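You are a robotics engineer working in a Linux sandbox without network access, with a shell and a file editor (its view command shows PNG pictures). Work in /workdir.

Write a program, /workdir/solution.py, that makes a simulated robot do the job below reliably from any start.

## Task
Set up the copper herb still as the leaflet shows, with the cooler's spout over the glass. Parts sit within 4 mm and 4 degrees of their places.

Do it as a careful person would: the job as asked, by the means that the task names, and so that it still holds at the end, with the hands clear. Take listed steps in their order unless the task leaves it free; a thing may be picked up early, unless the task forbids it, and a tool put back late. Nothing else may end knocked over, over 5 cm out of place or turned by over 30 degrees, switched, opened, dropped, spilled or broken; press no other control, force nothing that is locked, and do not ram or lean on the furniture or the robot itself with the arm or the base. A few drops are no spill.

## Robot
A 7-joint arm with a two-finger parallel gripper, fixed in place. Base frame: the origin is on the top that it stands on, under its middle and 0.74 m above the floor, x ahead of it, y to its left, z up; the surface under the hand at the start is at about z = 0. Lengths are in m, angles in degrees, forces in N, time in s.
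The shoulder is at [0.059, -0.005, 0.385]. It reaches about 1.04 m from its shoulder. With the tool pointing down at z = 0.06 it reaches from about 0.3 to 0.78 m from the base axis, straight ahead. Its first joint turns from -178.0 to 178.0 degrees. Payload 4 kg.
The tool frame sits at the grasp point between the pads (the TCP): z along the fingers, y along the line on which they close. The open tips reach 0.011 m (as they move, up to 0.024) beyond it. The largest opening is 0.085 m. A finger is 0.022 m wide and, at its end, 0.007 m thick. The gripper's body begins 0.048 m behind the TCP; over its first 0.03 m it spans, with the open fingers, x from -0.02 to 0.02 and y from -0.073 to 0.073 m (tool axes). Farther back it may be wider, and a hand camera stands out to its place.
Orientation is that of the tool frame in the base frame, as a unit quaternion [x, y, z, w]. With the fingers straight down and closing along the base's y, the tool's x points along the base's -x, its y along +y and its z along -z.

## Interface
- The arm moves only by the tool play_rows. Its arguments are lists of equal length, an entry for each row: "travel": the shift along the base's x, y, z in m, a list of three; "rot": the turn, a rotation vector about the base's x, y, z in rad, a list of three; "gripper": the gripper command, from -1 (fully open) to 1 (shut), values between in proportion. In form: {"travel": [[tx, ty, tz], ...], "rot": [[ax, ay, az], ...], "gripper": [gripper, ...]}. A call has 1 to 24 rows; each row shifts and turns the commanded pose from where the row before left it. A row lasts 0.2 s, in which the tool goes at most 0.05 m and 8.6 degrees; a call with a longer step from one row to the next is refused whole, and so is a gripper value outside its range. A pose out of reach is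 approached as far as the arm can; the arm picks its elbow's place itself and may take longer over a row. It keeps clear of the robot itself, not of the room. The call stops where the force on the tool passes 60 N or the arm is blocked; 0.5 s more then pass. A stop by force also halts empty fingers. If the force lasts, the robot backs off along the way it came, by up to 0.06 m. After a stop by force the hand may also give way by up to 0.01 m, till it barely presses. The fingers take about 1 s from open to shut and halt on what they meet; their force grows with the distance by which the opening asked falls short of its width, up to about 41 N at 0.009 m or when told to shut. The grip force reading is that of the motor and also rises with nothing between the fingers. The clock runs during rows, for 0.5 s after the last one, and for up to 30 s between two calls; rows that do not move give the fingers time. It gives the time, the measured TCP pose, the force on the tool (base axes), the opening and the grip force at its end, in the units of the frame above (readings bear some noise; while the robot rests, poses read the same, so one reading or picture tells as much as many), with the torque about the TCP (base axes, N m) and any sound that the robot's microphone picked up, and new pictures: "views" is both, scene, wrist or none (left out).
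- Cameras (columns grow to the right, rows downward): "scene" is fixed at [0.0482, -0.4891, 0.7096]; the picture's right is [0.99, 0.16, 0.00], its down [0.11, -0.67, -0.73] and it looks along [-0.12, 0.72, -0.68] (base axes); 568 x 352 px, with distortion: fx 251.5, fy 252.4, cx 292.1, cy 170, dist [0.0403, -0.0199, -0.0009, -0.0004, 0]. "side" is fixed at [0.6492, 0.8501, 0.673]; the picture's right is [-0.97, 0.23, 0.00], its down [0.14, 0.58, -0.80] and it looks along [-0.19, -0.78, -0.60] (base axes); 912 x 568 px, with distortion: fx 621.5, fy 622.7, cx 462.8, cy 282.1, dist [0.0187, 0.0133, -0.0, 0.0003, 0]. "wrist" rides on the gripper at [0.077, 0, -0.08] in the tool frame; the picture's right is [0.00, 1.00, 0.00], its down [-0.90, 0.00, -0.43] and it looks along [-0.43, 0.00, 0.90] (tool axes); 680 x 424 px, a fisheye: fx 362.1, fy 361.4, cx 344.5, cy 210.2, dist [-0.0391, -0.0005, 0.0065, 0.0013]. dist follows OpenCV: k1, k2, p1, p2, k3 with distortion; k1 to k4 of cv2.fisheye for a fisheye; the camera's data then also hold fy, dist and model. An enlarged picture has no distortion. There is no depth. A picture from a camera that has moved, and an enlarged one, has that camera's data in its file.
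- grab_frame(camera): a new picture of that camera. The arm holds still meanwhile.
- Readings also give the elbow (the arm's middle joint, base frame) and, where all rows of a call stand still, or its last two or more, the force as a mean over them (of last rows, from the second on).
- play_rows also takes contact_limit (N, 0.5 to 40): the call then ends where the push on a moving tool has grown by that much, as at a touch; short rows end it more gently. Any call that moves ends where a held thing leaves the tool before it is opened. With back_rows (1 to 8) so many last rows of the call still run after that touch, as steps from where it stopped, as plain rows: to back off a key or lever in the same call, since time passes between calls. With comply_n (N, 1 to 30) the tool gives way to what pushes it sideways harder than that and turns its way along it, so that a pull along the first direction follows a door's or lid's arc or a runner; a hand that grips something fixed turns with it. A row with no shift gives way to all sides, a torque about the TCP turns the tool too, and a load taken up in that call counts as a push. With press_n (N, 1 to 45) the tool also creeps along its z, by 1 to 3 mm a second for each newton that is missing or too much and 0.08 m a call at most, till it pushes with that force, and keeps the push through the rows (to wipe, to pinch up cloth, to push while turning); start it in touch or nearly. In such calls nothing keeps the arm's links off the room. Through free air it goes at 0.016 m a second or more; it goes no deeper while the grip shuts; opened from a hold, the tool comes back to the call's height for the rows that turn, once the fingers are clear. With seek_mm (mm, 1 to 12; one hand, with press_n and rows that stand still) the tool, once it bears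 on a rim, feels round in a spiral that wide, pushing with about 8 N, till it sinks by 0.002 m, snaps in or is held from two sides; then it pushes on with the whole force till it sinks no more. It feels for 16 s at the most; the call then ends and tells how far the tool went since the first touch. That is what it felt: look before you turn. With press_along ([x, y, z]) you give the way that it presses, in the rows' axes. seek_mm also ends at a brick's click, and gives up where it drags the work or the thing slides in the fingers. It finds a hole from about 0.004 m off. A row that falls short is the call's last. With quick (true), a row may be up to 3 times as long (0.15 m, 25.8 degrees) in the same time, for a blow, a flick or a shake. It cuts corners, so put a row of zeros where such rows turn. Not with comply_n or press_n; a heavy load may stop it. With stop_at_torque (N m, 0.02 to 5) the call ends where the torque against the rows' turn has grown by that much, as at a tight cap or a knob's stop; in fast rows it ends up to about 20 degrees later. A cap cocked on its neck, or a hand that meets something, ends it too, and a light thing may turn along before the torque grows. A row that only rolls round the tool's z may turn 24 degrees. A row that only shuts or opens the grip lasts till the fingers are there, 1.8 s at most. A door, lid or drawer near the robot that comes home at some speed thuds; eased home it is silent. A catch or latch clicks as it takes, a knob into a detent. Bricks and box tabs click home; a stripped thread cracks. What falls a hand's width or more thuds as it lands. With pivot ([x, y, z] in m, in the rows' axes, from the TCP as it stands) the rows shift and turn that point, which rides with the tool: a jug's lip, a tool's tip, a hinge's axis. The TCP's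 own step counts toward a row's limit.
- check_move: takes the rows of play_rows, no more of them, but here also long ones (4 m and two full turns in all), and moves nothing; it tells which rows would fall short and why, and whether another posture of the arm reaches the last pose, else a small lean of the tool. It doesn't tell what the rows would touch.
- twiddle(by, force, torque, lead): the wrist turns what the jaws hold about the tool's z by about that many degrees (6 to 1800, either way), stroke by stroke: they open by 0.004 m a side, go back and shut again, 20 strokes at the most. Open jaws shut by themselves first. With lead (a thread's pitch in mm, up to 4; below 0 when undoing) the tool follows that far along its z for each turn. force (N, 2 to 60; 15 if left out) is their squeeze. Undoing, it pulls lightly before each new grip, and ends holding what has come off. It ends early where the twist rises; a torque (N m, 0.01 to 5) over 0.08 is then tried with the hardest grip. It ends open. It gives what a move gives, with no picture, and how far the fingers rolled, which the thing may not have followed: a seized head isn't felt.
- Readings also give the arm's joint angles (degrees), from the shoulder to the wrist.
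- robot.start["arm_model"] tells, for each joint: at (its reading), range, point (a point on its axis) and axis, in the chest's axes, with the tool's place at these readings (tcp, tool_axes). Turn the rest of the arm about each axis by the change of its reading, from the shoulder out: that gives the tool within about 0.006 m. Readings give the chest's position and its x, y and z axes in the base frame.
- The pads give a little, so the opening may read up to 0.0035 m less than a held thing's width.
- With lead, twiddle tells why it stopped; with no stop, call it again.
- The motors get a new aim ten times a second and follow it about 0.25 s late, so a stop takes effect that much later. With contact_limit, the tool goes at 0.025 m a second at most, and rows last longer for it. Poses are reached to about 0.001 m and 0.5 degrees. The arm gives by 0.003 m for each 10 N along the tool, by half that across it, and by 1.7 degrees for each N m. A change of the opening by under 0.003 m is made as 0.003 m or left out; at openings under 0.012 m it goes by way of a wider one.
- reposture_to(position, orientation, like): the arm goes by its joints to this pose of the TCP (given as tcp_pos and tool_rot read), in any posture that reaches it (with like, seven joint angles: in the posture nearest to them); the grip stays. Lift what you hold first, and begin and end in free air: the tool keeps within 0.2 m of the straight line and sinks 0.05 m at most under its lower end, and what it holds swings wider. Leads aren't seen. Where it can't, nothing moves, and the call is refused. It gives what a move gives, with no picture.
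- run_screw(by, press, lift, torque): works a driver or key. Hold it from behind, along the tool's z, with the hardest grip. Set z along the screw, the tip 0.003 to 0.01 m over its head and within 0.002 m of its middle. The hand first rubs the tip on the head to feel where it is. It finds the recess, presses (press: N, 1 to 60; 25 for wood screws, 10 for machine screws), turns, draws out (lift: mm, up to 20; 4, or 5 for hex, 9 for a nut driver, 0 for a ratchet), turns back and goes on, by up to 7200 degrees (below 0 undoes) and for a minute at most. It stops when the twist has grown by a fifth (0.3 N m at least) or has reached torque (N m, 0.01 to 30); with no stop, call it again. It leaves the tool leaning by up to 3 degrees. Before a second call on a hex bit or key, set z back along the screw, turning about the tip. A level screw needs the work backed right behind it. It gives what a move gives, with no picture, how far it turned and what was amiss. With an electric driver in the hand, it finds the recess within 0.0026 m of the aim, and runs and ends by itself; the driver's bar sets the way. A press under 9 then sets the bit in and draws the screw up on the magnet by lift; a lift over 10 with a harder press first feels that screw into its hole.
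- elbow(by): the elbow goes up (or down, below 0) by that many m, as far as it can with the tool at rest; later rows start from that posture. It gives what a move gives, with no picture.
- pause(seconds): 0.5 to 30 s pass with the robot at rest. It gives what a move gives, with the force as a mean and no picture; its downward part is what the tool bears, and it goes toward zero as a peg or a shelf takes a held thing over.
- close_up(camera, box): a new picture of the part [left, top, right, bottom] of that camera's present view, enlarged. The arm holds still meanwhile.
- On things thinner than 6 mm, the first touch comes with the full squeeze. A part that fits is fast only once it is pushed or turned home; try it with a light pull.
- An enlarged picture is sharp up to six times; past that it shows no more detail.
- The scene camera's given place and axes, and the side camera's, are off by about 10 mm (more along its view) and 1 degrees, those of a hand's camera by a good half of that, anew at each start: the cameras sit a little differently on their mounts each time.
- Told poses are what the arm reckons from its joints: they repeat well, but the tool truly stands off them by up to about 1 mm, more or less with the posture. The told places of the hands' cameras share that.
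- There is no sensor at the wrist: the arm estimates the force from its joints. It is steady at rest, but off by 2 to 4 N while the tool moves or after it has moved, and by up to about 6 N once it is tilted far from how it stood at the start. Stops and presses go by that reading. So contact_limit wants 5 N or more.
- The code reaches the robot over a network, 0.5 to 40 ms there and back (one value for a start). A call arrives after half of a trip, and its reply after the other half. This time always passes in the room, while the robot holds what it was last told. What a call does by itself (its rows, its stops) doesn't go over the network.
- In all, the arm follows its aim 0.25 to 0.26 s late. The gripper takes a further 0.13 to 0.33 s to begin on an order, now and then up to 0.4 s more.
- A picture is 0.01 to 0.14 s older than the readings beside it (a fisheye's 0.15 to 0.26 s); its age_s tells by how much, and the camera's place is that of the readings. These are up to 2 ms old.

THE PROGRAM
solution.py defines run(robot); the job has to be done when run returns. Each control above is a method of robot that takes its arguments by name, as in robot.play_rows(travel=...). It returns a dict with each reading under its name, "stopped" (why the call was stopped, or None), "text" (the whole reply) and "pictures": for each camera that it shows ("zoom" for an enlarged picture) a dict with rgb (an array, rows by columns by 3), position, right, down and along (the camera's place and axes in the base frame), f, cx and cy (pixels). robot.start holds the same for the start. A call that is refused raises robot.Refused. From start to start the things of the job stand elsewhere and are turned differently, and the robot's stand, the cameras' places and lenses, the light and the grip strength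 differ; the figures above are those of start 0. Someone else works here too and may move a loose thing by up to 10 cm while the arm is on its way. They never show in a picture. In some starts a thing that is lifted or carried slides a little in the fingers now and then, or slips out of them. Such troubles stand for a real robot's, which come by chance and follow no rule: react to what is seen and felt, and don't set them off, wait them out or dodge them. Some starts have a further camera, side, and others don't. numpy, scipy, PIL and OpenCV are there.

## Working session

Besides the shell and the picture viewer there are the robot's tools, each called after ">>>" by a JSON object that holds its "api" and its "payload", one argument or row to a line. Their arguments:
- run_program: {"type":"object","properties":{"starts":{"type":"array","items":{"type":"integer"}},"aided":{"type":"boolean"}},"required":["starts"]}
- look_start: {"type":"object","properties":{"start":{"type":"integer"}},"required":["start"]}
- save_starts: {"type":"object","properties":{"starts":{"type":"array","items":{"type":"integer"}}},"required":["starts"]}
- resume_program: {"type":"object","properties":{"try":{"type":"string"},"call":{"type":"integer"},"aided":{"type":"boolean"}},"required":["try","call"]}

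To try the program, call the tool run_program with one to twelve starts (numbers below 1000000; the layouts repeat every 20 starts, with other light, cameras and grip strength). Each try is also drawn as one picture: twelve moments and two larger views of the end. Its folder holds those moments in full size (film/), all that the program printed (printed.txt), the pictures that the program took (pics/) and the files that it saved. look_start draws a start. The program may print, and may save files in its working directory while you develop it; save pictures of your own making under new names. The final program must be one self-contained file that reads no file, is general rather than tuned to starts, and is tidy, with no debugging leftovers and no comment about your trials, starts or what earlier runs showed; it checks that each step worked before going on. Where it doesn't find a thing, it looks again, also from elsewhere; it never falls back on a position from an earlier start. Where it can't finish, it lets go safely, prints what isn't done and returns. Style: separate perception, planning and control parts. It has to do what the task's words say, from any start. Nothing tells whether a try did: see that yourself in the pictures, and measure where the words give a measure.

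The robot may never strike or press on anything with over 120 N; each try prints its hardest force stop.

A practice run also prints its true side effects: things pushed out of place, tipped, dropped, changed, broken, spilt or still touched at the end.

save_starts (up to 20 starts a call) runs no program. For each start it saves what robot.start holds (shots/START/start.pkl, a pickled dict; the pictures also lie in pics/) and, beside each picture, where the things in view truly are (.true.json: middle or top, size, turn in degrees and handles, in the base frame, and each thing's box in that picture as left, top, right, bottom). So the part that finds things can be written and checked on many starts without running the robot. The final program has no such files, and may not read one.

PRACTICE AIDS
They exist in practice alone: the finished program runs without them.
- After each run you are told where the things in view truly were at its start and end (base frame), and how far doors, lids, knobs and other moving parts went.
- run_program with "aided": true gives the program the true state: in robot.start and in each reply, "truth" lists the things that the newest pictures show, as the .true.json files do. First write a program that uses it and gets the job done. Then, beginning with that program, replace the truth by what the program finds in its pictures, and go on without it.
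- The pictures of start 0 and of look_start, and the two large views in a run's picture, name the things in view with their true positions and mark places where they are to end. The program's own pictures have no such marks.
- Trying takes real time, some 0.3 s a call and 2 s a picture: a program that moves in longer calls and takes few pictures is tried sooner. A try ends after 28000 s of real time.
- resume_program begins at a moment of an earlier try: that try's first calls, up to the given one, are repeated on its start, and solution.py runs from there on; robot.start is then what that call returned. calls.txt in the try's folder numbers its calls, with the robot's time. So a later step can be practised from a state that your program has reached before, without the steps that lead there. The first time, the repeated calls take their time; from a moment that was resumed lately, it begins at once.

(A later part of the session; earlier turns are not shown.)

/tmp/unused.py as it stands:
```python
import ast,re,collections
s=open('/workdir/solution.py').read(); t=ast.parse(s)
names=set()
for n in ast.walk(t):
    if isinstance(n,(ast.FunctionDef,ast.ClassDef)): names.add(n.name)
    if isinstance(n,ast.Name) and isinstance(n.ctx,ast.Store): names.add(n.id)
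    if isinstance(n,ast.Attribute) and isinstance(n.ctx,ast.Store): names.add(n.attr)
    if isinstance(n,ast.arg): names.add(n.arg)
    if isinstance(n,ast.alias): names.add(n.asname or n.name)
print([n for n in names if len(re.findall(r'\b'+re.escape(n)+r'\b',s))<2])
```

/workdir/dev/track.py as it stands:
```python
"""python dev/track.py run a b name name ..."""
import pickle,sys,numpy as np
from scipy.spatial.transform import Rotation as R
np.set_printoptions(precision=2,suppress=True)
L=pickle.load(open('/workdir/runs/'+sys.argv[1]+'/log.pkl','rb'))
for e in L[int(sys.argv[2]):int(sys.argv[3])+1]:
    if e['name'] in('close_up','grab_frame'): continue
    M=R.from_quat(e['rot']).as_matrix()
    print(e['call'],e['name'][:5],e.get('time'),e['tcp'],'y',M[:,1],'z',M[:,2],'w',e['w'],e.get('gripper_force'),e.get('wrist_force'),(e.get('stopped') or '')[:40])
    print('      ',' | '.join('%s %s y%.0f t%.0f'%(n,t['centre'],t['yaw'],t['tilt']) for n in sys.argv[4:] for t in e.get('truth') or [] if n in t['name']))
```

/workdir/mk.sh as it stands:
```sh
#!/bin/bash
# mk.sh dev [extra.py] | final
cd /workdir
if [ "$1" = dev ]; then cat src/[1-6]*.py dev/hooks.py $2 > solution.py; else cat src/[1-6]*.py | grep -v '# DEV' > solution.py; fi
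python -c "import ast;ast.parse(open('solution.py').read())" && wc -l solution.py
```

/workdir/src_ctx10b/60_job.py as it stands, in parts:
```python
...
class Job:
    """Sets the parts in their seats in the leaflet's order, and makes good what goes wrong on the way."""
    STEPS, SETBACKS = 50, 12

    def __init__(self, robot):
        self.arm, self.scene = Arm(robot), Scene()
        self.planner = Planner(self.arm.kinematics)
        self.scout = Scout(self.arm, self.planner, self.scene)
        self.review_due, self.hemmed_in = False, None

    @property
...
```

View /workdir/runs/045_start146/film.png

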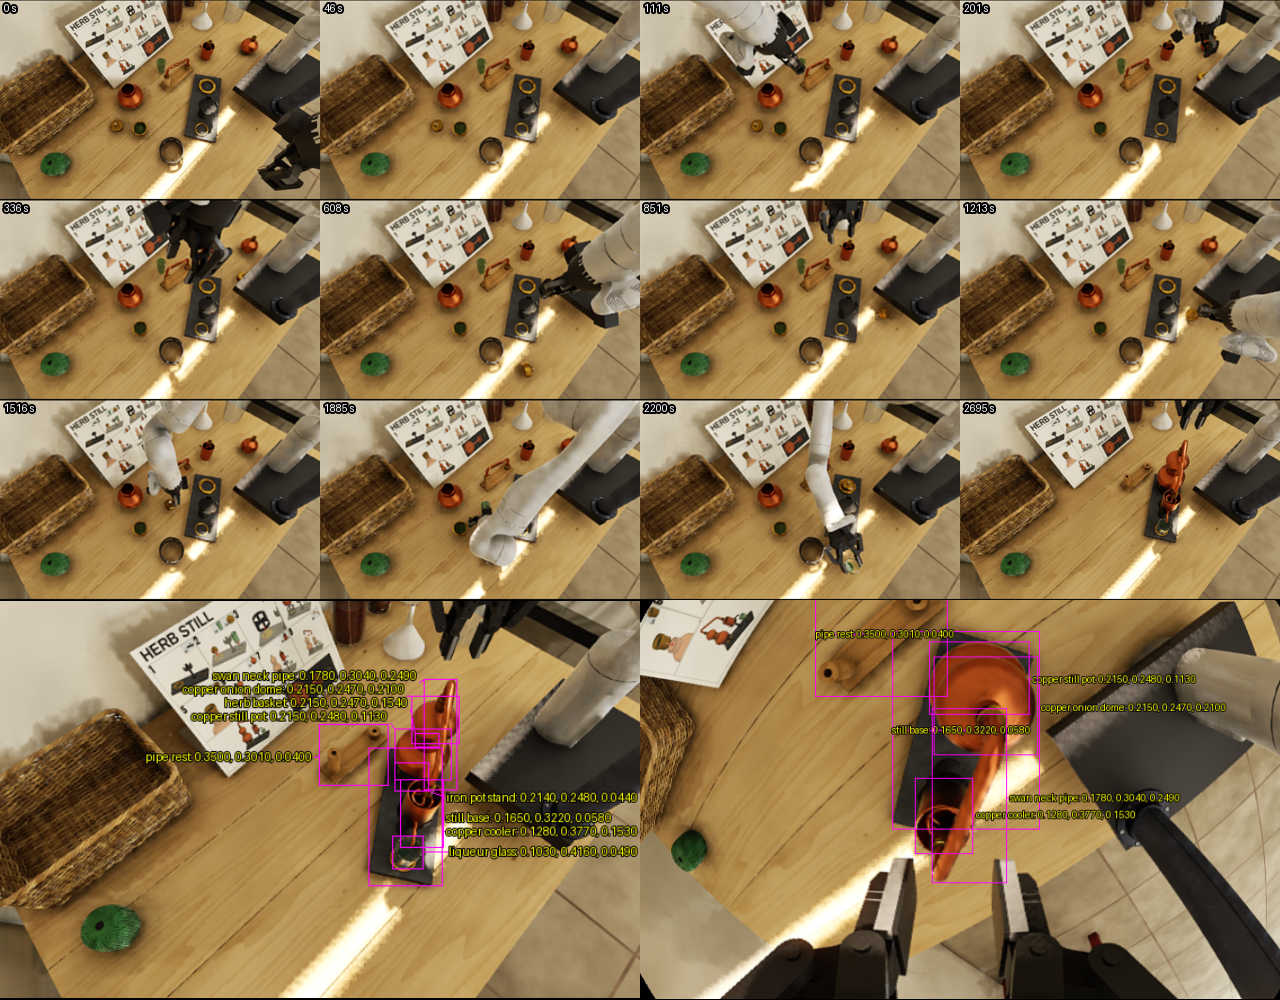

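```bash
cd /workdir && sed -i 's/STEPS, SETBACKS = 50, 12/STEPS, SETBACKS = 100, 24/' src/60_job.py && python dev/calls.py runs/045_start142 103 111 stand | cut -c1-170; grep -E '^#(9[0-9]|10[0-5]) ' runs/045_start142/log.txt | cut -c1-150; python dev/track.py 045_start142 60 130 'pot stand' | cut -c1-150 | head
```

```text
103 play_rows done glass 209.3 [0.1311, -0.2824, 0.1444] w 0.0295 0.1 [0.5, 0.3, 2.3]  
      [0.161, -0.232, 0.029] -23.0 0
104 pause hover pot stand 210.3 [0.1311, -0.2825, 0.1447] w 0.0295 0.2 [0.5, 0.3, 2.3]  
      [0.161, -0.232, 0.029] -23.0 0
105 close_up hover pot stand None [0.1311, -0.2825, 0.1447] w 0.0295 None None  
      [0.161, -0.232, 0.029] -23.0 0
106 play_rows hover pot stand 214.5 [0.1247, -0.2553, 0.0832] w 0.0295 0.0 [0.3, 1.6, 0.9] stopped in row 17: the force on the tool changed by as much  
      [0.162, -0.284, 0.029] -23.0 0
107 pause hover pot stand 217.1 [0.1248, -0.2554, 0.0834] w 0.0295 0.1 [0.2, 1.6, 0.9]  
      [0.162, -0.284, 0.029] -23.0 0
108 play_rows hover pot stand 217.8 [0.1248, -0.2554, 0.0834] w 0.0295 0.1 [0.2, 1.6, 0.9]  
      [0.162, -0.284, 0.029] -23.0 0
109 play_rows hover pot stand 221.5 [0.1329, -0.287, 0.1574] w 0.0295 0.0 [-0.5, 0.9, -0.4]  
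      [0.162, -0.284, 0.029] -23.0 0
110 pause hover pot stand 225.0 [0.1328, -0.287, 0.1572] w 0.0295 0.0 [-0.5, 0.9, -0.4]  
      [0.162, -0.284, 0.029] -23.0 0
111 play_rows search pot stand 229.5 [0.0755, -0.3034, 0.2346] w 0.0295 0.1 [0.1, -0.3, 2.3]  
      [0.162, -0.284, 0.029] -23.0 0
#91 t185    hand kept 99 free 105 clarity 116 [-0.2  0.2  0.7] [-0.3 -0.2 -0.6]
#91 t185 above glass e0.36 c0.78 n273 lean 0.3 err [1.5 1.3 1.6] yaw 0.0 tilt 1 change [-0.   0.   0.2] [ 0.   0.1 -0. ]
#93 t187 under still base e0.44 c0.95 n286 lean 0.0 err [1.1 1.5 0. ] yaw -0.5 tilt 0 change [-0.7  1.9  0. ] [ 0.   0.  -0.1]
#95 t191 touch glass [-0.2  0.2  1.1] [-0.5  0.5  2.2] True
#99 t197 done glass e0.33 c0.73 n265 lean 0.0 err [1.3 1.3 0.1] yaw 0.0 tilt 0
#99 t197 plan pot stand cost 1.2 depth 8 lean 0>0 tool 24>24 
#105 t210 hover pot stand e0.52 c0.76 n807 lean 0.0 err [0.2 0.3 0.7] yaw 0.0 tilt 0
60 pause 129.8 [0.2075, -0.0459, 0.0348] y [ 0. -1. -0.] z [-0.56 -0.   -0.83] w 0.0473 41.9 [2.6, 0.8, 2.8] 
       pot stand [0.161, -0.232, 0.029] y-23 t0
62 play_ 131.2 [0.207, -0.0462, 0.0598] y [ 0. -1. -0.] z [-0.56 -0.   -0.83] w 0.0473 42.8 [1.7, 0.6, -1.5] 
       pot stand [0.161, -0.232, 0.029] y-23 t0
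63 play_ 136.8 [0.0943, -0.2833, 0.1079] y [-0.98 -0.17  0.  ] z [-0.1   0.56 -0.82] w 0.0473 42.6 [0.8, 1.4, 0.5] 
       pot stand [0.161, -0.232, 0.029] y-23 t0
64 play_ 140.7 [0.0723, -0.4644, 0.072] y [-0.85  0.52 -0.  ] z [ 0.29  0.48 -0.83] w 0.0473 42.5 [-0.2, 1.8, 0.6] 
       pot stand [0.161, -0.232, 0.029] y-23 t0
65 pause 141.7 [0.0728, -0.4645, 0.0725] y [-0.85  0.52 -0.  ] z [ 0.29  0.48 -0.83] w 0.0473 42.0 [-0.1, 1.4, 0.6] 
       pot stand [0.161, -0.232, 0.029] y-23 t0
```

```bash
cd /workdir && ./mk.sh final && awk 'length>120' solution.py | wc -l; grep -n 'DEBUG\|[^.]log(\|note(\|report(\|truth\|open(\|pickle\|# DEV' solution.py; python /tmp/unused.py 2>&1 | tail -5; python -m pyflakes solution.py 2>&1 | head; python -c "import solution"; sed -n 1,45p solution.py; grep -n '#' solution.py | grep -v '# ====' | cut -c1-150
```

```text
2288 solution.py
0
1511:    def open(self):
['__post_init__']
python3.13: No module named pyflakes
"""Sets up the copper herb still with the hand camera alone.

The parts go on in the leaflet's order: burner, glass, pot stand, pot, herb basket, dome, cooler and pipe.
Perception lays models of the parts on the pictures and maps what else is on the table, planning picks grips,
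postures and ways, and control carries them out, checks each step and makes good what goes wrong.
"""

import collections
import contextlib
import functools
import itertools
from dataclasses import dataclass

import cv2
import numpy as np
from scipy import ndimage
from scipy.optimize import least_squares
from scipy.spatial.transform import Rotation

MM = 1e-3
DEG = np.pi / 180
EX, EY, EZ = np.eye(3)


# ======================================================================================
# Geometry: poses are 4 x 4 matrices, lengths are in metres and angles in radians
# ======================================================================================

def unit(v):
    return v / np.maximum(np.linalg.norm(v, axis=-1, keepdims=True), 1e-12)


def wrap(angle):
    return (angle + np.pi) % (2 * np.pi) - np.pi


def turn(rotvec):
    return cv2.Rodrigues(np.asarray(rotvec, float))[0]


def rotvec_of(matrix):
    return Rotation.from_matrix(matrix).as_rotvec()


def pose_of(position=(0, 0, 0), rotation=np.eye(3)):
26:# Geometry: poses are 4 x 4 matrices, lengths are in metres and angles in radians
91:# Shapes: solids that know their inside, their surface and their outline from any eye
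265:# The kit and the hand (shapes in mm; a part's frame lies under its axis, z up)
275:    marks: tuple = ()        # (material, points that show it from most sides), the main material first
276:    width: float = 0.0       # of the stretches that the pads hold
277:    holds: tuple = ()        # points between the pads; the first is the usual one
278:    floor: float = 0.0       # in the usual grips the pads stay above this height
279:    round: bool = True       # its turn about z doesn't matter
280:    tilts: tuple = ()        # at which it comes to rest on a table when it has fallen over (degrees)
299:PIPE_SLOPE = 19.5  # of its long stretch (degrees)
371:    bearers: tuple = ()  # the parts that it rests on
372:    covers: tuple = ()   # other parts that can't be put in or taken out under it
375:# In the order of the leaflet's steps.
419:# Perception: pictures and their colours
574:# Perception: laying a body's outline on the edges in the pictures
779:# Perception: maps of the table from several pictures
782:TALLEST = 0.28  # of what may stand on the table
783:WALL = 1.0      # the height that the room beyond the table is given
1138:# Planning: postures, free room, routes and grips
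1141:RISKY, RECKLESS, IMPOSSIBLE = 30.0, 150.0, 1e3  # costs
1142:SAFE, CEILING = 0.33, 0.42  # heights of the TCP: above all clutter, and the highest of any way
1143:HOVER, LIFT = 0.09, 0.025   # from how far the hand comes to a grip, and how far it then rises straight up
1260:    PENALTIES = {-8: 40.0, -4: 30.0, 0: 30.0, 1: 12.0, 2: 4.0, 4: 1.5, 7: 0.5}  # by the number of cells between
1261:    LINK_PENALTIES = {5: RISKY, 10: RISKY, 15: 4.0}                             # by the cells from a link's axis
1794:# Control: the arm
1876:# Control: finding things
2028:# Control: moving a part
2033:    # Along and across the part (mm), and the turn that keeps one end of the pipe where it is (degrees).
2188:# Control: the job
```

```bash
cd /workdir && rm -rf src_ctx10c && cp -r src src_ctx10c && cp solution.py final_046.py && md5sum solution.py
```

```text
2d4990ce550e93af723bf8c94fde50d2  solution.py
```

>>> {"api": "run_program", "payload": {
  "starts": [148,149,150,151,152,153,154,155,156,157,158,159]
}}

```text
start 148: the program ran to its end; ended at 486 s after 265 calls; force stops 0; side effects: none; picture: runs/046_start148/film.png
truly, at the start (base frame, m): still base middle [0.435, -0.116, 0.058], turned 129.0 degrees; spirit burner middle [0.336, 0.072, 0.02], turned -51.0 degrees; iron pot stand middle [0.272, 0.143, 0.029], turned 56.0 degrees; copper still pot middle [0.463, 0.143, 0.047], turned 33.0 degrees; herb basket middle [0.347, 0.22, 0.022], turned -35.0 degrees; copper onion dome middle [0.591, -0.273, 0.044], turned 38.0 degrees; liqueur glass middle [0.655, -0.353, 0.034], turned 65.0 degrees; copper cooler middle [0.717, -0.095, 0.053], turned -157.0 degrees; swan neck pipe middle [0.55, -0.035, 0.074], turned -55.0 degrees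; leaflet middle [0.72, 0.172, 0.133], turned -51.0 degrees; pipe rest middle [0.55, -0.036, 0.04], turned -55.0 degrees; wicker basket middle [0.389, 0.474, 0.065], turned -43.0 degrees; ball of twine middle [0.17, 0.368, 0.035], turned -45.0 degrees
truly, at the end (base frame, m): still base middle [0.435, -0.116, 0.058], turned 129.0 degrees; spirit burner middle [0.491, -0.187, 0.035], turned -42.0 degrees; iron pot stand middle [0.49, -0.187, 0.044], turned 17.0 degrees; copper still pot middle [0.491, -0.186, 0.113], turned -12.0 degrees; herb basket middle [0.49, -0.186, 0.154], turned -110.0 degrees; copper onion dome middle [0.49, -0.186, 0.21], turned 38.0 degrees; liqueur glass middle [0.364, -0.03, 0.049], turned -46.0 degrees; copper cooler middle [0.393, -0.064, 0.153], turned 129.0 degrees; swan neck pipe middle [0.448, -0.134, 0.249], turned 128.0 degrees; pipe rest middle [0.55, -0.036, 0.04], turned -55.0 degrees
The still is set up.

start 149: the program ran to its end; ended at 526 s after 288 calls; force stops 0; side effects: none; picture: runs/046_start149/film.png
truly, at the start (base frame, m): still base middle [0.339, 0.139, 0.058], turned 150.0 degrees; spirit burner middle [0.423, 0.269, 0.02], turned 4.0 degrees; iron pot stand middle [0.742, 0.22, 0.029], turned -133.0 degrees; copper still pot middle [0.614, 0.136, 0.047], turned -158.0 degrees; herb basket middle [0.645, 0.346, 0.022], turned -139.0 degrees; copper onion dome middle [0.199, -0.04, 0.044], turned 126.0 degrees; liqueur glass middle [0.285, -0.261, 0.034], turned 61.0 degrees; copper cooler middle [0.342, -0.136, 0.053], turned 133.0 degrees; swan neck pipe middle [0.5, -0.028, 0.074], turned -123.0 degrees
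truly, at the end (base frame, m): still base middle [0.339, 0.139, 0.058], turned 150.0 degrees; spirit burner middle [0.417, 0.093, 0.035], turned -12.0 degrees; iron pot stand middle [0.417, 0.093, 0.044], turned 154.0 degrees; copper still pot middle [0.417, 0.093, 0.113], turned -142.0 degrees; herb basket middle [0.417, 0.093, 0.154], turned -95.0 degrees; copper onion dome middle [0.417, 0.093, 0.21], turned 95.0 degrees; liqueur glass middle [0.243, 0.195, 0.049], turned -16.0 degrees; copper cooler middle [0.283, 0.171, 0.153], turned 150.0 degrees; swan neck pipe middle [0.359, 0.127, 0.249], turned 149.0 degrees; pipe rest middle [0.5, -0.028, 0.04], turned -123.0 degrees
The still is set up.

start 150: the program ran to its end; ended at 528 s after 285 calls; force stops 0; side effects: none; picture: runs/046_start150/film.png
truly, at the start (base frame, m): still base middle [0.535, 0.169, 0.058], turned 14.0 degrees; spirit burner middle [0.098, 0.407, 0.02], turned 97.0 degrees; iron pot stand middle [0.239, 0.312, 0.029], turned 1.0 degrees; copper still pot middle [0.369, 0.396, 0.047], turned 82.0 degrees; herb basket middle [0.297, 0.174, 0.022], turned -109.0 degrees; copper onion dome middle [0.895, 0.214, 0.044], turned 109.0 degrees; liqueur glass middle [0.752, 0.15, 0.034], turned -109.0 degrees; copper cooler middle [0.785, 0.42, 0.053], turned -113.0 degrees; swan neck pipe middle [0.566, 0.421, 0.074], turned -17.0 degrees; pipe rest middle [0.566, 0.421, 0.04], turned -17.0 degrees; leaflet middle [0.551, 0.616, 0.133], turned 0.0 degrees; wicker basket middle [0.09, 0.61, 0.065], turned 2.0 degrees; ball of twine middle [0.01, 0.38, 0.035], turned 0.0 degrees
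truly, at the end (base frame, m): still base middle [0.535, 0.169, 0.058], turned 14.0 degrees; spirit burner middle [0.449, 0.147, 0.035], turned -116.0 degrees; iron pot stand middle [0.449, 0.146, 0.044], turned -46.0 degrees; copper still pot middle [0.449, 0.146, 0.113], turned 51.0 degrees; herb basket middle [0.449, 0.146, 0.154], turned -153.0 degrees; copper onion dome middle [0.449, 0.145, 0.21], turned -149.0 degrees; liqueur glass middle [0.644, 0.195, 0.049], turned 147.0 degrees; copper cooler middle [0.599, 0.185, 0.153], turned 15.0 degrees; swan neck pipe middle [0.515, 0.162, 0.249], turned 15.0 degrees
The still is set up.

start 151: the program ran to its end; ended at 484 s after 269 calls; force stops 0; side effects: none; picture: runs/046_start151/film.png
truly, at the start (base frame, m): still base middle [0.399, 0.156, 0.058], turned 142.0 degrees; spirit burner middle [0.487, 0.246, 0.02], turned -145.0 degrees; iron pot stand middle [0.631, 0.366, 0.029], turned 137.0 degrees; copper still pot middle [0.669, 0.095, 0.047], turned -137.0 degrees; herb basket middle [0.762, 0.214, 0.022], turned 179.0 degrees; copper onion dome middle [0.399, -0.186, 0.044], turned -38.0 degrees; liqueur glass middle [0.362, -0.092, 0.034], turned -122.0 degrees; copper cooler middle [0.229, -0.172, 0.053], turned -23.0 degrees; swan neck pipe middle [0.553, -0.05, 0.074], turned -105.0 degrees; pipe rest middle [0.553, -0.05, 0.04], turned -105.0 degrees; leaflet middle [0.681, -0.211, 0.133], turned -133.0 degrees; lid middle [0.474, -0.446, 0.167], turned -135.0 degrees
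truly, at the end (base frame, m): still base middle [0.399, 0.156, 0.058], turned 142.0 degrees; spirit burner middle [0.47, 0.101, 0.035], turned -168.0 degrees; iron pot stand middle [0.471, 0.102, 0.044], turned 129.0 degrees; copper still pot middle [0.47, 0.101, 0.113], turned -137.0 degrees; herb basket middle [0.47, 0.101, 0.154], turned 119.0 degrees; copper onion dome middle [0.47, 0.101, 0.21], turned -8.0 degrees; liqueur glass middle [0.311, 0.225, 0.049], turned 35.0 degrees; copper cooler middle [0.348, 0.196, 0.153], turned 142.0 degrees; swan neck pipe middle [0.417, 0.142, 0.249], turned 142.0 degrees; pipe rest middle [0.553, -0.05, 0.04], turned -105.0 degrees
The still is set up.

start 152: the program ran to its end; ended at 617 s after 318 calls; force stops 0; side effects: none; picture: runs/046_start152/film.png
truly, at the start (base frame, m): still base middle [0.598, 0.188, 0.058], turned 97.0 degrees; spirit burner middle [0.411, 0.222, 0.02], turned 79.0 degrees; iron pot stand middle [0.212, 0.347, 0.029], turned 92.0 degrees; copper still pot middle [0.358, 0.396, 0.047], turned 103.0 degrees; herb basket middle [0.294, 0.21, 0.022], turned 23.0 degrees; copper onion dome middle [0.883, 0.203, 0.044], turned -72.0 degrees; liqueur glass middle [0.728, 0.215, 0.034], turned 126.0 degrees; copper cooler middle [0.713, 0.452, 0.053], turned -148.0 degrees; swan neck pipe middle [0.533, 0.414, 0.074], turned -2.0 degrees; pipe rest middle [0.533, 0.414, 0.04], turned -2.0 degrees
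truly, at the end (base frame, m): still base middle [0.598, 0.188, 0.058], turned 97.0 degrees; spirit burner middle [0.609, 0.1, 0.035], turned 56.0 degrees; iron pot stand middle [0.608, 0.099, 0.044], turned 40.0 degrees; copper still pot middle [0.609, 0.099, 0.113], turned 58.0 degrees; herb basket middle [0.61, 0.1, 0.154], turned -17.0 degrees; copper onion dome middle [0.61, 0.099, 0.21], turned -114.0 degrees; liqueur glass middle [0.585, 0.3, 0.049], turned 88.0 degrees; copper cooler middle [0.59, 0.253, 0.153], turned 97.0 degrees; swan neck pipe middle [0.601, 0.166, 0.249], turned 98.0 degrees
Setback: the herb basket slipped out of the fingers.
The still is set up.

start 153: the program ran to its end; ended at 498 s after 265 calls; force stops 0; side effects: none; picture: runs/046_start153/film.png
truly, at the start (base frame, m): still base middle [0.412, -0.146, 0.058], turned 51.0 degrees; spirit burner middle [0.189, -0.018, 0.02], turned 179.0 degrees; iron pot stand middle [0.185, 0.226, 0.029], turned 57.0 degrees; copper still pot middle [0.371, 0.128, 0.047], turned -44.0 degrees; herb basket middle [0.277, 0.291, 0.022], turned 96.0 degrees; copper onion dome middle [0.635, -0.358, 0.044], turned 63.0 degrees; liqueur glass middle [0.562, -0.193, 0.034], turned -16.0 degrees; copper cooler middle [0.677, -0.139, 0.053], turned -125.0 degrees; swan neck pipe middle [0.535, 0.053, 0.074], turned -44.0 degrees; pipe rest middle [0.535, 0.053, 0.04], turned -44.0 degrees; leaflet middle [0.642, 0.201, 0.133], turned -43.0 degrees; lid middle [0.94, -0.021, 0.167], turned -45.0 degrees; glass storage jar middle [0.94, -0.021, 0.082], turned -45.0 degrees
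truly, at the end (base frame, m): still base middle [0.412, -0.146, 0.058], turned 51.0 degrees; spirit burner middle [0.356, -0.216, 0.035], turned 125.0 degrees; iron pot stand middle [0.355, -0.216, 0.044], turned 18.0 degrees; copper still pot middle [0.356, -0.217, 0.113], turned -104.0 degrees; herb basket middle [0.356, -0.216, 0.154], turned -83.0 degrees; copper onion dome middle [0.356, -0.217, 0.21], turned 63.0 degrees; liqueur glass middle [0.483, -0.059, 0.049], turned 5.0 degrees; copper cooler middle [0.454, -0.096, 0.153], turned 51.0 degrees; swan neck pipe middle [0.398, -0.165, 0.249], turned 51.0 degrees
The still is set up.

start 154: the program ran to its end; ended at 565 s after 288 calls; force stops 0; side effects: none; picture: runs/046_start154/film.png
truly, at the start (base frame, m): still base middle [0.462, -0.269, 0.058], turned 12.0 degrees; spirit burner middle [0.404, 0.001, 0.02], turned 63.0 degrees; iron pot stand middle [0.308, -0.101, 0.029], turned 167.0 degrees; copper still pot middle [0.521, 0.074, 0.047], turned -101.0 degrees; herb basket middle [0.266, 0.14, 0.022], turned -12.0 degrees; copper onion dome middle [0.845, -0.39, 0.044], turned 57.0 degrees; liqueur glass middle [0.705, -0.332, 0.034], turned 113.0 degrees; copper cooler middle [0.793, -0.22, 0.053], turned 23.0 degrees; swan neck pipe middle [0.667, -0.062, 0.074], turned -27.0 degrees
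truly, at the end (base frame, m): still base middle [0.462, -0.269, 0.058], turned 12.0 degrees; spirit burner middle [0.373, -0.288, 0.035], turned -29.0 degrees; iron pot stand middle [0.374, -0.289, 0.044], turned 151.0 degrees; copper still pot middle [0.373, -0.288, 0.113], turned -110.0 degrees; herb basket middle [0.373, -0.288, 0.154], turned -57.0 degrees; copper onion dome middle [0.374, -0.288, 0.21], turned -63.0 degrees; liqueur glass middle [0.571, -0.246, 0.049], turned 35.0 degrees; copper cooler middle [0.527, -0.256, 0.153], turned 12.0 degrees; swan neck pipe middle [0.441, -0.274, 0.249], turned 12.0 degrees
Setback: the cooler is not where it should be.
The still is set up.

start 155: the program ran to its end; ended at 593 s after 309 calls; force stops 0; side effects: none; picture: runs/046_start155/film.png
truly, at the start (base frame, m): still base middle [0.338, -0.135, 0.058], turned -96.0 degrees; spirit burner middle [0.26, 0.082, 0.02], turned -97.0 degrees; iron pot stand middle [0.208, 0.188, 0.029], turned -70.0 degrees; copper still pot middle [0.428, 0.178, 0.047], turned -55.0 degrees; herb basket middle [0.296, 0.273, 0.022], turned -172.0 degrees; copper onion dome middle [0.756, -0.256, 0.044], turned 164.0 degrees; liqueur glass middle [0.582, 0.075, 0.034], turned -8.0 degrees; copper cooler middle [0.634, -0.174, 0.053], turned 93.0 degrees; swan neck pipe middle [0.539, -0.024, 0.074], turned -33.0 degrees; leaflet middle [0.715, 0.191, 0.133], turned -46.0 degrees; pipe rest middle [0.539, -0.024, 0.04], turned -33.0 degrees; lid middle [0.94, -0.021, 0.167], turned -45.0 degrees
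truly, at the end (base frame, m): still base middle [0.338, -0.135, 0.058], turned -96.0 degrees; spirit burner middle [0.347, -0.046, 0.035], turned -20.0 degrees; iron pot stand middle [0.347, -0.046, 0.044], turned -136.0 degrees; copper still pot middle [0.346, -0.046, 0.113], turned -70.0 degrees; herb basket middle [0.347, -0.046, 0.154], turned -128.0 degrees; copper onion dome middle [0.346, -0.046, 0.21], turned -76.0 degrees; liqueur glass middle [0.327, -0.247, 0.049], turned 4.0 degrees; copper cooler middle [0.331, -0.201, 0.153], turned -96.0 degrees; swan neck pipe middle [0.339, -0.114, 0.249], turned -95.0 degrees; pipe rest middle [0.539, -0.024, 0.04], turned -33.0 degrees
Setback: the spirit burner slipped out of the fingers.
The still is set up.

start 156: the program ran to its end; ended at 686 s after 351 calls; force stops 0; side effects: none; picture: runs/046_start156/film.png
truly, at the start (base frame, m): still base middle [0.567, 0.154, 0.058], turned 97.0 degrees; spirit burner middle [0.368, 0.163, 0.02], turned 161.0 degrees; iron pot stand middle [0.182, 0.274, 0.029], turned -93.0 degrees; copper still pot middle [0.323, 0.387, 0.047], turned -175.0 degrees; herb basket middle [0.191, 0.406, 0.022], turned -21.0 degrees; copper onion dome middle [0.858, 0.218, 0.044], turned -21.0 degrees; liqueur glass middle [0.741, 0.254, 0.034], turned 13.0 degrees; copper cooler middle [0.691, 0.445, 0.053], turned 95.0 degrees; swan neck pipe middle [0.533, 0.4, 0.074], turned 13.0 degrees
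truly, at the end (base frame, m): still base middle [0.567, 0.154, 0.058], turned 97.0 degrees; spirit burner middle [0.578, 0.065, 0.035], turned 124.0 degrees; iron pot stand middle [0.579, 0.064, 0.044], turned -86.0 degrees; copper still pot middle [0.579, 0.063, 0.113], turned 154.0 degrees; herb basket middle [0.579, 0.063, 0.154], turned 103.0 degrees; copper onion dome middle [0.579, 0.063, 0.21], turned -76.0 degrees; liqueur glass middle [0.554, 0.266, 0.049], turned -40.0 degrees; copper cooler middle [0.559, 0.218, 0.153], turned 98.0 degrees; swan neck pipe middle [0.571, 0.131, 0.249], turned 98.0 degrees
Setback: the pot stand slipped out of the fingers.
Setback: the pot is not where it should be.
The still is set up.

start 157: the program ran to its end; ended at 549 s after 287 calls; force stops 0; side effects: none; picture: runs/046_start157/film.png
truly, at the start (base frame, m): still base middle [0.496, 0.152, 0.058], turned 74.0 degrees; spirit burner middle [0.328, 0.298, 0.02], turned 75.0 degrees; iron pot stand middle [0.18, 0.23, 0.029], turned -108.0 degrees; copper still pot middle [0.269, 0.412, 0.047], turned 6.0 degrees; herb basket middle [0.101, 0.338, 0.022], turned 177.0 degrees; copper onion dome middle [0.734, 0.315, 0.044], turned -112.0 degrees; liqueur glass middle [0.72, 0.167, 0.034], turned -172.0 degrees; copper cooler middle [0.615, 0.449, 0.053], turned 175.0 degrees; swan neck pipe middle [0.455, 0.429, 0.074], turned -5.0 degrees
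truly, at the end (base frame, m): still base middle [0.496, 0.152, 0.058], turned 74.0 degrees; spirit burner middle [0.471, 0.066, 0.035], turned 28.0 degrees; iron pot stand middle [0.472, 0.065, 0.044], turned -153.0 degrees; copper still pot middle [0.472, 0.064, 0.113], turned -69.0 degrees; herb basket middle [0.473, 0.065, 0.154], turned 159.0 degrees; copper onion dome middle [0.474, 0.064, 0.21], turned -176.0 degrees; liqueur glass middle [0.528, 0.259, 0.049], turned 157.0 degrees; copper cooler middle [0.515, 0.214, 0.153], turned 73.0 degrees; swan neck pipe middle [0.492, 0.13, 0.249], turned 74.0 degrees
Setback: the arm has come to the pot in a bad posture.
The still is set up.

start 158: the program ran to its end; ended at 534 s after 279 calls; force stops 0; side effects: none; picture: runs/046_start158/film.png
truly, at the start (base frame, m): still base middle [0.447, -0.142, 0.058], turned -20.0 degrees; spirit burner middle [0.191, -0.067, 0.02], turned -113.0 degrees; iron pot stand middle [0.331, 0.063, 0.029], turned 41.0 degrees; copper still pot middle [0.461, 0.142, 0.047], turned -44.0 degrees; herb basket middle [0.27, 0.318, 0.022], turned 33.0 degrees; copper onion dome middle [0.757, -0.315, 0.044], turned -61.0 degrees; liqueur glass middle [0.589, -0.311, 0.034], turned 99.0 degrees; copper cooler middle [0.708, -0.106, 0.053], turned 142.0 degrees; swan neck pipe middle [0.573, 0.021, 0.074], turned -37.0 degrees; wicker basket middle [0.389, 0.474, 0.065], turned -43.0 degrees; leaflet middle [0.744, 0.153, 0.133], turned -50.0 degrees; ball of twine middle [0.17, 0.368, 0.035], turned -45.0 degrees; pipe rest middle [0.573, 0.021, 0.04], turned -37.0 degrees
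truly, at the end (base frame, m): still base middle [0.447, -0.142, 0.058], turned -20.0 degrees; spirit burner middle [0.363, -0.11, 0.035], turned 167.0 degrees; iron pot stand middle [0.362, -0.11, 0.044], turned 7.0 degrees; copper still pot middle [0.363, -0.11, 0.113], turned -90.0 degrees; herb basket middle [0.362, -0.111, 0.154], turned 78.0 degrees; copper onion dome middle [0.363, -0.111, 0.21], turned 59.0 degrees; liqueur glass middle [0.552, -0.181, 0.049], turned 109.0 degrees; copper cooler middle [0.508, -0.165, 0.153], turned -20.0 degrees; swan neck pipe middle [0.426, -0.134, 0.249], turned -21.0 degrees
The still is set up.

start 159: the program ran to its end; ended at 497 s after 269 calls; force stops 0; side effects: none; picture: runs/046_start159/film.png
truly, at the start (base frame, m): still base middle [0.5, -0.21, 0.058], turned 180.0 degrees; spirit burner middle [0.913, -0.233, 0.02], turned -170.0 degrees; iron pot stand middle [0.743, -0.136, 0.029], turned 175.0 degrees; copper still pot middle [0.665, -0.343, 0.047], turned 0.0 degrees; herb basket middle [0.781, -0.247, 0.022], turned -19.0 degrees; copper onion dome middle [0.165, -0.298, 0.044], turned 28.0 degrees; liqueur glass middle [0.284, -0.261, 0.034], turned -46.0 degrees; copper cooler middle [0.267, -0.072, 0.053], turned 117.0 degrees; swan neck pipe middle [0.458, -0.352, 0.074], turned 170.0 degrees; pipe rest middle [0.458, -0.352, 0.04], turned 170.0 degrees; leaflet middle [0.535, -0.543, 0.133], turned -174.0 degrees; lid middle [0.17, -0.6, 0.167], turned -180.0 degrees
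truly, at the end (base frame, m): still base middle [0.5, -0.21, 0.058], turned 180.0 degrees; spirit burner middle [0.589, -0.21, 0.035], turned 89.0 degrees; iron pot stand middle [0.59, -0.21, 0.044], turned 160.0 degrees; copper still pot middle [0.59, -0.21, 0.113], turned 15.0 degrees; herb basket middle [0.591, -0.21, 0.154], turned -34.0 degrees; copper onion dome middle [0.591, -0.21, 0.21], turned 119.0 degrees; liqueur glass middle [0.388, -0.211, 0.049], turned -31.0 degrees; copper cooler middle [0.435, -0.211, 0.153], turned -179.0 degrees; swan neck pipe middle [0.523, -0.21, 0.249], turned -180.0 degrees; pipe rest middle [0.458, -0.352, 0.04], turned 170.0 degrees
The still is set up.
```

>>> {"api": "run_program", "payload": {
  "starts": [160,161,162,163,164,165,166,167]
}}

```text
start 160: the program ran to its end; ended at 734 s after 366 calls; force stops 0; side effects: none; picture: runs/047_start160/film.png
truly, at the start (base frame, m): still base middle [0.355, 0.136, 0.058], turned 127.0 degrees; spirit burner middle [0.512, 0.245, 0.02], turned -6.0 degrees; iron pot stand middle [0.684, 0.347, 0.029], turned -154.0 degrees; copper still pot middle [0.68, 0.142, 0.047], turned -151.0 degrees; herb basket middle [0.811, 0.286, 0.022], turned -132.0 degrees; copper onion dome middle [0.153, -0.149, 0.044], turned 145.0 degrees; liqueur glass middle [0.231, -0.259, 0.034], turned 147.0 degrees; copper cooler middle [0.391, -0.158, 0.053], turned -104.0 degrees; swan neck pipe middle [0.546, -0.008, 0.074], turned -136.0 degrees; leaflet middle [0.659, -0.211, 0.133], turned -139.0 degrees; lid middle [0.474, -0.446, 0.167], turned -135.0 degrees; glass storage jar middle [0.474, -0.446, 0.082], turned -135.0 degrees; pipe rest middle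 [0.546, -0.008, 0.04], turned -136.0 degrees; lid middle [0.382, -0.566, 0.246], turned -125.0 degrees; funnel middle [0.311, -0.41, 0.063], turned -115.0 degrees
truly, at the end (base frame, m): still base middle [0.355, 0.136, 0.058], turned 127.0 degrees; spirit burner middle [0.409, 0.064, 0.035], turned -27.0 degrees; iron pot stand middle [0.409, 0.063, 0.044], turned -116.0 degrees; copper still pot middle [0.409, 0.064, 0.113], turned -151.0 degrees; herb basket middle [0.41, 0.064, 0.154], turned -179.0 degrees; copper onion dome middle [0.41, 0.065, 0.21], turned -111.0 degrees; liqueur glass middle [0.287, 0.227, 0.049], turned -70.0 degrees; copper cooler middle [0.316, 0.188, 0.153], turned 129.0 degrees; swan neck pipe middle [0.369, 0.118, 0.249], turned 127.0 degrees
Setback: the spirit burner is not where it should be.
Setback: the herb basket slipped out of the fingers.
The still is set up.

start 161: the program ran to its end; ended at 1189 s after 525 calls; force stops 0; side effects: none; picture: runs/047_start161/film.png
truly, at the start (base frame, m): still base middle [0.299, 0.001, 0.058], turned 60.0 degrees; spirit burner middle [0.554, 0.139, 0.02], turned 75.0 degrees; iron pot stand middle [0.611, 0.263, 0.029], turned -143.0 degrees; copper still pot middle [0.536, -0.019, 0.047], turned -136.0 degrees; herb basket middle [0.632, 0.075, 0.022], turned -156.0 degrees; copper onion dome middle [0.051, -0.191, 0.044], turned 127.0 degrees; liqueur glass middle [0.07, -0.302, 0.034], turned -25.0 degrees; copper cooler middle [0.261, -0.303, 0.053], turned -10.0 degrees; swan neck pipe middle [0.383, -0.192, 0.074], turned -165.0 degrees; ball of twine middle [0.757, 0.219, 0.035], turned -135.0 degrees; wicker basket middle [0.863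, 0.0, 0.065], turned -133.0 degrees; pipe rest middle [0.383, -0.192, 0.04], turned -165.0 degrees
truly, at the end (base frame, m): still base middle [0.299, 0.001, 0.058], turned 60.0 degrees; spirit burner middle [0.254, -0.078, 0.035], turned -63.0 degrees; iron pot stand middle [0.254, -0.077, 0.044], turned 46.0 degrees; copper still pot middle [0.254, -0.077, 0.113], turned 149.0 degrees; herb basket middle [0.254, -0.077, 0.154], turned 99.0 degrees; copper onion dome middle [0.254, -0.077, 0.21], turned -154.0 degrees; liqueur glass middle [0.357, 0.097, 0.049], turned 96.0 degrees; copper cooler middle [0.333, 0.057, 0.153], turned 60.0 degrees; swan neck pipe middle [0.288, -0.019, 0.249], turned 59.0 degrees; pipe rest middle [0.383, -0.192, 0.04], turned -165.0 degrees
Setback: the glass is not where it should be.
Setback: the pot stand slipped out of the fingers.
Setback: the cooler slipped out of the fingers.
Setback: the cooler is not where it should be.
The still is set up.

start 162: the program ran to its end; ended at 517 s after 281 calls; force stops 0; side effects: none; picture: runs/047_start162/film.png
truly, at the start (base frame, m): still base middle [0.162, -0.462, 0.058], turned -1.0 degrees; spirit burner middle [0.203, -0.046, 0.02], turned 12.0 degrees; iron pot stand middle [0.161, -0.232, 0.029], turned -23.0 degrees; copper still pot middle [0.378, -0.146, 0.047], turned 4.0 degrees; herb basket middle [0.392, 0.017, 0.022], turned 71.0 degrees; copper onion dome middle [0.155, -0.705, 0.044], turned 13.0 degrees; liqueur glass middle [0.315, -0.673, 0.034], turned 113.0 degrees; copper cooler middle [0.157, -0.581, 0.053], turned 172.0 degrees; swan neck pipe middle [0.426, -0.385, 0.074], turned -89.0 degrees
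truly, at the end (base frame, m): still base middle [0.162, -0.462, 0.058], turned -1.0 degrees; spirit burner middle [0.073, -0.46, 0.035], turned -95.0 degrees; iron pot stand middle [0.073, -0.459, 0.044], turned -39.0 degrees; copper still pot middle [0.072, -0.46, 0.113], turned -55.0 degrees; herb basket middle [0.071, -0.459, 0.154], turned 176.0 degrees; copper onion dome middle [0.072, -0.459, 0.21], turned 12.0 degrees; liqueur glass middle [0.275, -0.465, 0.049], turned 67.0 degrees; copper cooler middle [0.228, -0.464, 0.153], turned -1.0 degrees; swan neck pipe middle [0.14, -0.461, 0.249], turned -2.0 degrees
The still is set up.

start 163: the program ran to its end; ended at 597 s after 304 calls; force stops 0; side effects: none; picture: runs/047_start163/film.png
truly, at the start (base frame, m): still base middle [0.429, -0.228, 0.058], turned 35.0 degrees; spirit burner middle [0.431, -0.008, 0.02], turned -43.0 degrees; iron pot stand middle [0.317, 0.062, 0.029], turned 100.0 degrees; copper still pot middle [0.532, 0.072, 0.047], turned -55.0 degrees; herb basket middle [0.366, 0.2, 0.022], turned 147.0 degrees; copper onion dome middle [0.748, -0.403, 0.044], turned -125.0 degrees; liqueur glass middle [0.58, -0.282, 0.034], turned -156.0 degrees; copper cooler middle [0.758, -0.225, 0.053], turned -92.0 degrees; swan neck pipe middle [0.644, -0.098, 0.074], turned -60.0 degrees
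truly, at the end (base frame, m): still base middle [0.429, -0.228, 0.058], turned 35.0 degrees; spirit burner middle [0.355, -0.28, 0.035], turned -82.0 degrees; iron pot stand middle [0.354, -0.28, 0.044], turned 47.0 degrees; copper still pot middle [0.355, -0.28, 0.113], turned -22.0 degrees; herb basket middle [0.355, -0.28, 0.154], turned -123.0 degrees; copper onion dome middle [0.355, -0.281, 0.21], turned -55.0 degrees; liqueur glass middle [0.52, -0.163, 0.049], turned -135.0 degrees; copper cooler middle [0.482, -0.19, 0.153], turned 37.0 degrees; swan neck pipe middle [0.41, -0.242, 0.249], turned 35.0 degrees; pipe rest middle [0.644, -0.098, 0.04], turned -60.0 degrees
Setback: the cooler slipped out of the fingers.
The still is set up.

start 164: the program ran to its end; ended at 608 s after 302 calls; force stops 0; side effects: none; picture: runs/047_start164/film.png
truly, at the start (base frame, m): still base middle [0.464, 0.184, 0.058], turned 39.0 degrees; spirit burner middle [0.663, 0.203, 0.02], turned -30.0 degrees; iron pot stand middle [0.797, 0.429, 0.029], turned 139.0 degrees; copper still pot middle [0.75, 0.135, 0.047], turned -132.0 degrees; herb basket middle [0.699, 0.341, 0.022], turned -19.0 degrees; copper onion dome middle [0.298, -0.137, 0.044], turned -101.0 degrees; liqueur glass middle [0.366, -0.023, 0.034], turned 10.0 degrees; copper cooler middle [0.471, -0.151, 0.053], turned 170.0 degrees; swan neck pipe middle [0.577, 0.013, 0.074], turned -150.0 degrees; pipe rest middle [0.577, 0.013, 0.04], turned -150.0 degrees
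truly, at the end (base frame, m): still base middle [0.464, 0.184, 0.058], turned 39.0 degrees; spirit burner middle [0.395, 0.126, 0.035], turned -97.0 degrees; iron pot stand middle [0.394, 0.126, 0.044], turned 29.0 degrees; copper still pot middle [0.394, 0.125, 0.113], turned -177.0 degrees; herb basket middle [0.394, 0.126, 0.154], turned 42.0 degrees; copper onion dome middle [0.394, 0.127, 0.21], turned -69.0 degrees; liqueur glass middle [0.55, 0.254, 0.049], turned 50.0 degrees; copper cooler middle [0.515, 0.225, 0.153], turned 39.0 degrees; swan neck pipe middle [0.447, 0.169, 0.249], turned 39.0 degrees; pipe rest middle [0.577, 0.013, 0.04], turned -150.0 degrees
Setback: the dome is not where it should be.
The still is set up.

start 165: the program ran to its end; ended at 546 s after 293 calls; force stops 0; side effects: none; picture: runs/047_start165/film.png
truly, at the start (base frame, m): still base middle [0.547, 0.222, 0.058], turned 1.0 degrees; spirit burner middle [0.264, 0.337, 0.02], turned -33.0 degrees; iron pot stand middle [0.288, 0.155, 0.029], turned 157.0 degrees; copper still pot middle [0.384, 0.391, 0.047], turned 5.0 degrees; herb basket middle [0.099, 0.29, 0.022], turned 83.0 degrees; copper onion dome middle [0.885, 0.353, 0.044], turned 51.0 degrees; liqueur glass middle [0.73, 0.108, 0.034], turned 58.0 degrees; copper cooler middle [0.75, 0.336, 0.053], turned 99.0 degrees; swan neck pipe middle [0.602, 0.34, 0.074], turned -4.0 degrees
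truly, at the end (base frame, m): still base middle [0.547, 0.222, 0.058], turned 1.0 degrees; spirit burner middle [0.457, 0.221, 0.035], turned 16.0 degrees; iron pot stand middle [0.456, 0.221, 0.044], turned 141.0 degrees; copper still pot middle [0.457, 0.221, 0.113], turned -11.0 degrees; herb basket middle [0.457, 0.221, 0.154], turned 38.0 degrees; copper onion dome middle [0.457, 0.221, 0.21], turned 6.0 degrees; liqueur glass middle [0.659, 0.225, 0.049], turned 74.0 degrees; copper cooler middle [0.613, 0.224, 0.153], turned 1.0 degrees; swan neck pipe middle [0.524, 0.222, 0.249], turned 1.0 degrees; pipe rest middle [0.602, 0.34, 0.04], turned -4.0 degrees
Setback: the hand didn't get through (stopped in row 19: the force on the tool changed by as much as was asked; the commanded pose now lies on the row's line, as far along as the tool got).
The still is set up.

start 166: the program ran to its end; ended at 627 s after 319 calls; force stops 0; side effects: none; picture: runs/047_start166/film.png
truly, at the start (base frame, m): still base middle [0.164, 0.322, 0.058], turned 124.0 degrees; spirit burner middle [0.352, 0.652, 0.02], turned -157.0 degrees; iron pot stand middle [0.125, 0.562, 0.029], turned 179.0 degrees; copper still pot middle [0.41, 0.53, 0.047], turned -170.0 degrees; herb basket middle [0.269, 0.592, 0.022], turned -88.0 degrees; copper onion dome middle [0.216, -0.074, 0.044], turned 28.0 degrees; liqueur glass middle [0.429, 0.33, 0.034], turned -70.0 degrees; copper cooler middle [0.356, 0.1, 0.053], turned -25.0 degrees; swan neck pipe middle [0.35, 0.301, 0.074], turned -90.0 degrees; lid middle [0.65, 0.02, 0.167], turned -90.0 degrees; glass storage jar middle [0.65, 0.02, 0.082], turned -90.0 degrees; lid middle [0.67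, -0.13, 0.246], turned -80.0 degrees; leaflet middle [0.619, 0.353, 0.133], turned -86.0 degrees; funnel middle [0.51, -0.07, 0.063], turned -70.0 degrees; liqueur bottle middle [0.67, -0.13, 0.127], turned -80.0 degrees; pipe rest middle [0.35, 0.301, 0.04], turned -90.0 degrees
truly, at the end (base frame, m): still base middle [0.164, 0.322, 0.058], turned 124.0 degrees; spirit burner middle [0.215, 0.248, 0.035], turned 59.0 degrees; iron pot stand middle [0.216, 0.248, 0.044], turned 168.0 degrees; copper still pot middle [0.215, 0.248, 0.113], turned 160.0 degrees; herb basket middle [0.215, 0.247, 0.154], turned -133.0 degrees; copper onion dome middle [0.215, 0.247, 0.21], turned 133.0 degrees; liqueur glass middle [0.102, 0.416, 0.049], turned -97.0 degrees; copper cooler middle [0.129, 0.378, 0.153], turned 124.0 degrees; swan neck pipe middle [0.178, 0.304, 0.249], turned 124.0 degrees; pipe rest middle [0.35, 0.301, 0.04], turned -90.0 degrees
Setback: the spirit burner is not where it should be.
Setback: the glass is not where it should be.
The still is set up.

start 167: the program ran to its end; ended at 743 s after 357 calls; force stops 0; side effects: none; picture: runs/047_start167/film.png
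truly, at the start (base frame, m): still base middle [0.331, -0.157, 0.058], turned 69.0 degrees; spirit burner middle [0.235, 0.357, 0.02], turned -150.0 degrees; iron pot stand middle [0.169, 0.218, 0.029], turned 128.0 degrees; copper still pot middle [0.408, 0.19, 0.047], turned -48.0 degrees; herb basket middle [0.302, 0.262, 0.022], turned -65.0 degrees; copper onion dome middle [0.672, -0.271, 0.044], turned -167.0 degrees; liqueur glass middle [0.623, -0.111, 0.034], turned -20.0 degrees; copper cooler middle [0.506, -0.308, 0.053], turned -81.0 degrees; swan neck pipe middle [0.521, -0.006, 0.074], turned -62.0 degrees; leaflet middle [0.692, 0.23, 0.133], turned -47.0 degrees; pipe rest middle [0.521, -0.006, 0.04], turned -62.0 degrees; wicker basket middle [0.354, 0.509, 0.065], turned -43.0 degrees
truly, at the end (base frame, m): still base middle [0.331, -0.157, 0.058], turned 69.0 degrees; spirit burner middle [0.299, -0.241, 0.035], turned -90.0 degrees; iron pot stand middle [0.299, -0.242, 0.044], turned 123.0 degrees; copper still pot middle [0.299, -0.242, 0.113], turned -123.0 degrees; herb basket middle [0.299, -0.242, 0.154], turned 117.0 degrees; copper onion dome middle [0.299, -0.243, 0.21], turned -153.0 degrees; liqueur glass middle [0.37, -0.053, 0.049], turned -56.0 degrees; copper cooler middle [0.353, -0.096, 0.153], turned 70.0 degrees; swan neck pipe middle [0.322, -0.179, 0.249], turned 70.0 degrees
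Setback: the spirit burner slipped out of the fingers.
Setback: the herb basket is not where it should be.
The still is set up.
```

```bash
cd /workdir && ls runs/046_start157; cat dev/final.py | head -20
```

```text
calls.txt
film
film.png
pics
printed.txt
solution.py
"""true end errors against the base"""
exec(open('/workdir/dev/maps.py').read())
R={}
for d in runs_of(*sys.argv[1:]):
    L=pickle.load(open(d+'/log.pkl','rb')); T={}
    for e in L:
        for t in e.get('truth') or []:
            if t['name'] in NAMES: T[NAMES[t['name']]]=t
    if BASE not in T: continue
    B=true_pose(T[BASE]); out=[]
    for p,s in SEATS.items():
        if p not in T: continue
        rel=inverse(B@upright(s.x*MM,0,s.z*MM))@true_pose(T[p]); err=np.linalg.norm(rel[:3,3])/MM; yaw=0 if p.round else yaw_of(rel)/DEG
        if err<6 and abs(yaw)<6: R.setdefault(p.name,[]).append((err,abs(yaw),T[p]['tilt']))
        if err>2.8 or abs(yaw)>2.5 or T[p]['tilt']>2.5: out.append('%s %.1fmm %.1fdeg tilt %s'%(p.name,err,yaw,T[p]['tilt']))
    if out: print(d[-11:],'; '.join(out))
for n,a in R.items(): a=np.array(a); print('%-14s'%n,len(a),'mm',np.percentile(a[:,0],[50,90,100]),'yaw',np.percentile(a[:,1],[50,90,100]),'tilt max',a[:,2].max())
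```

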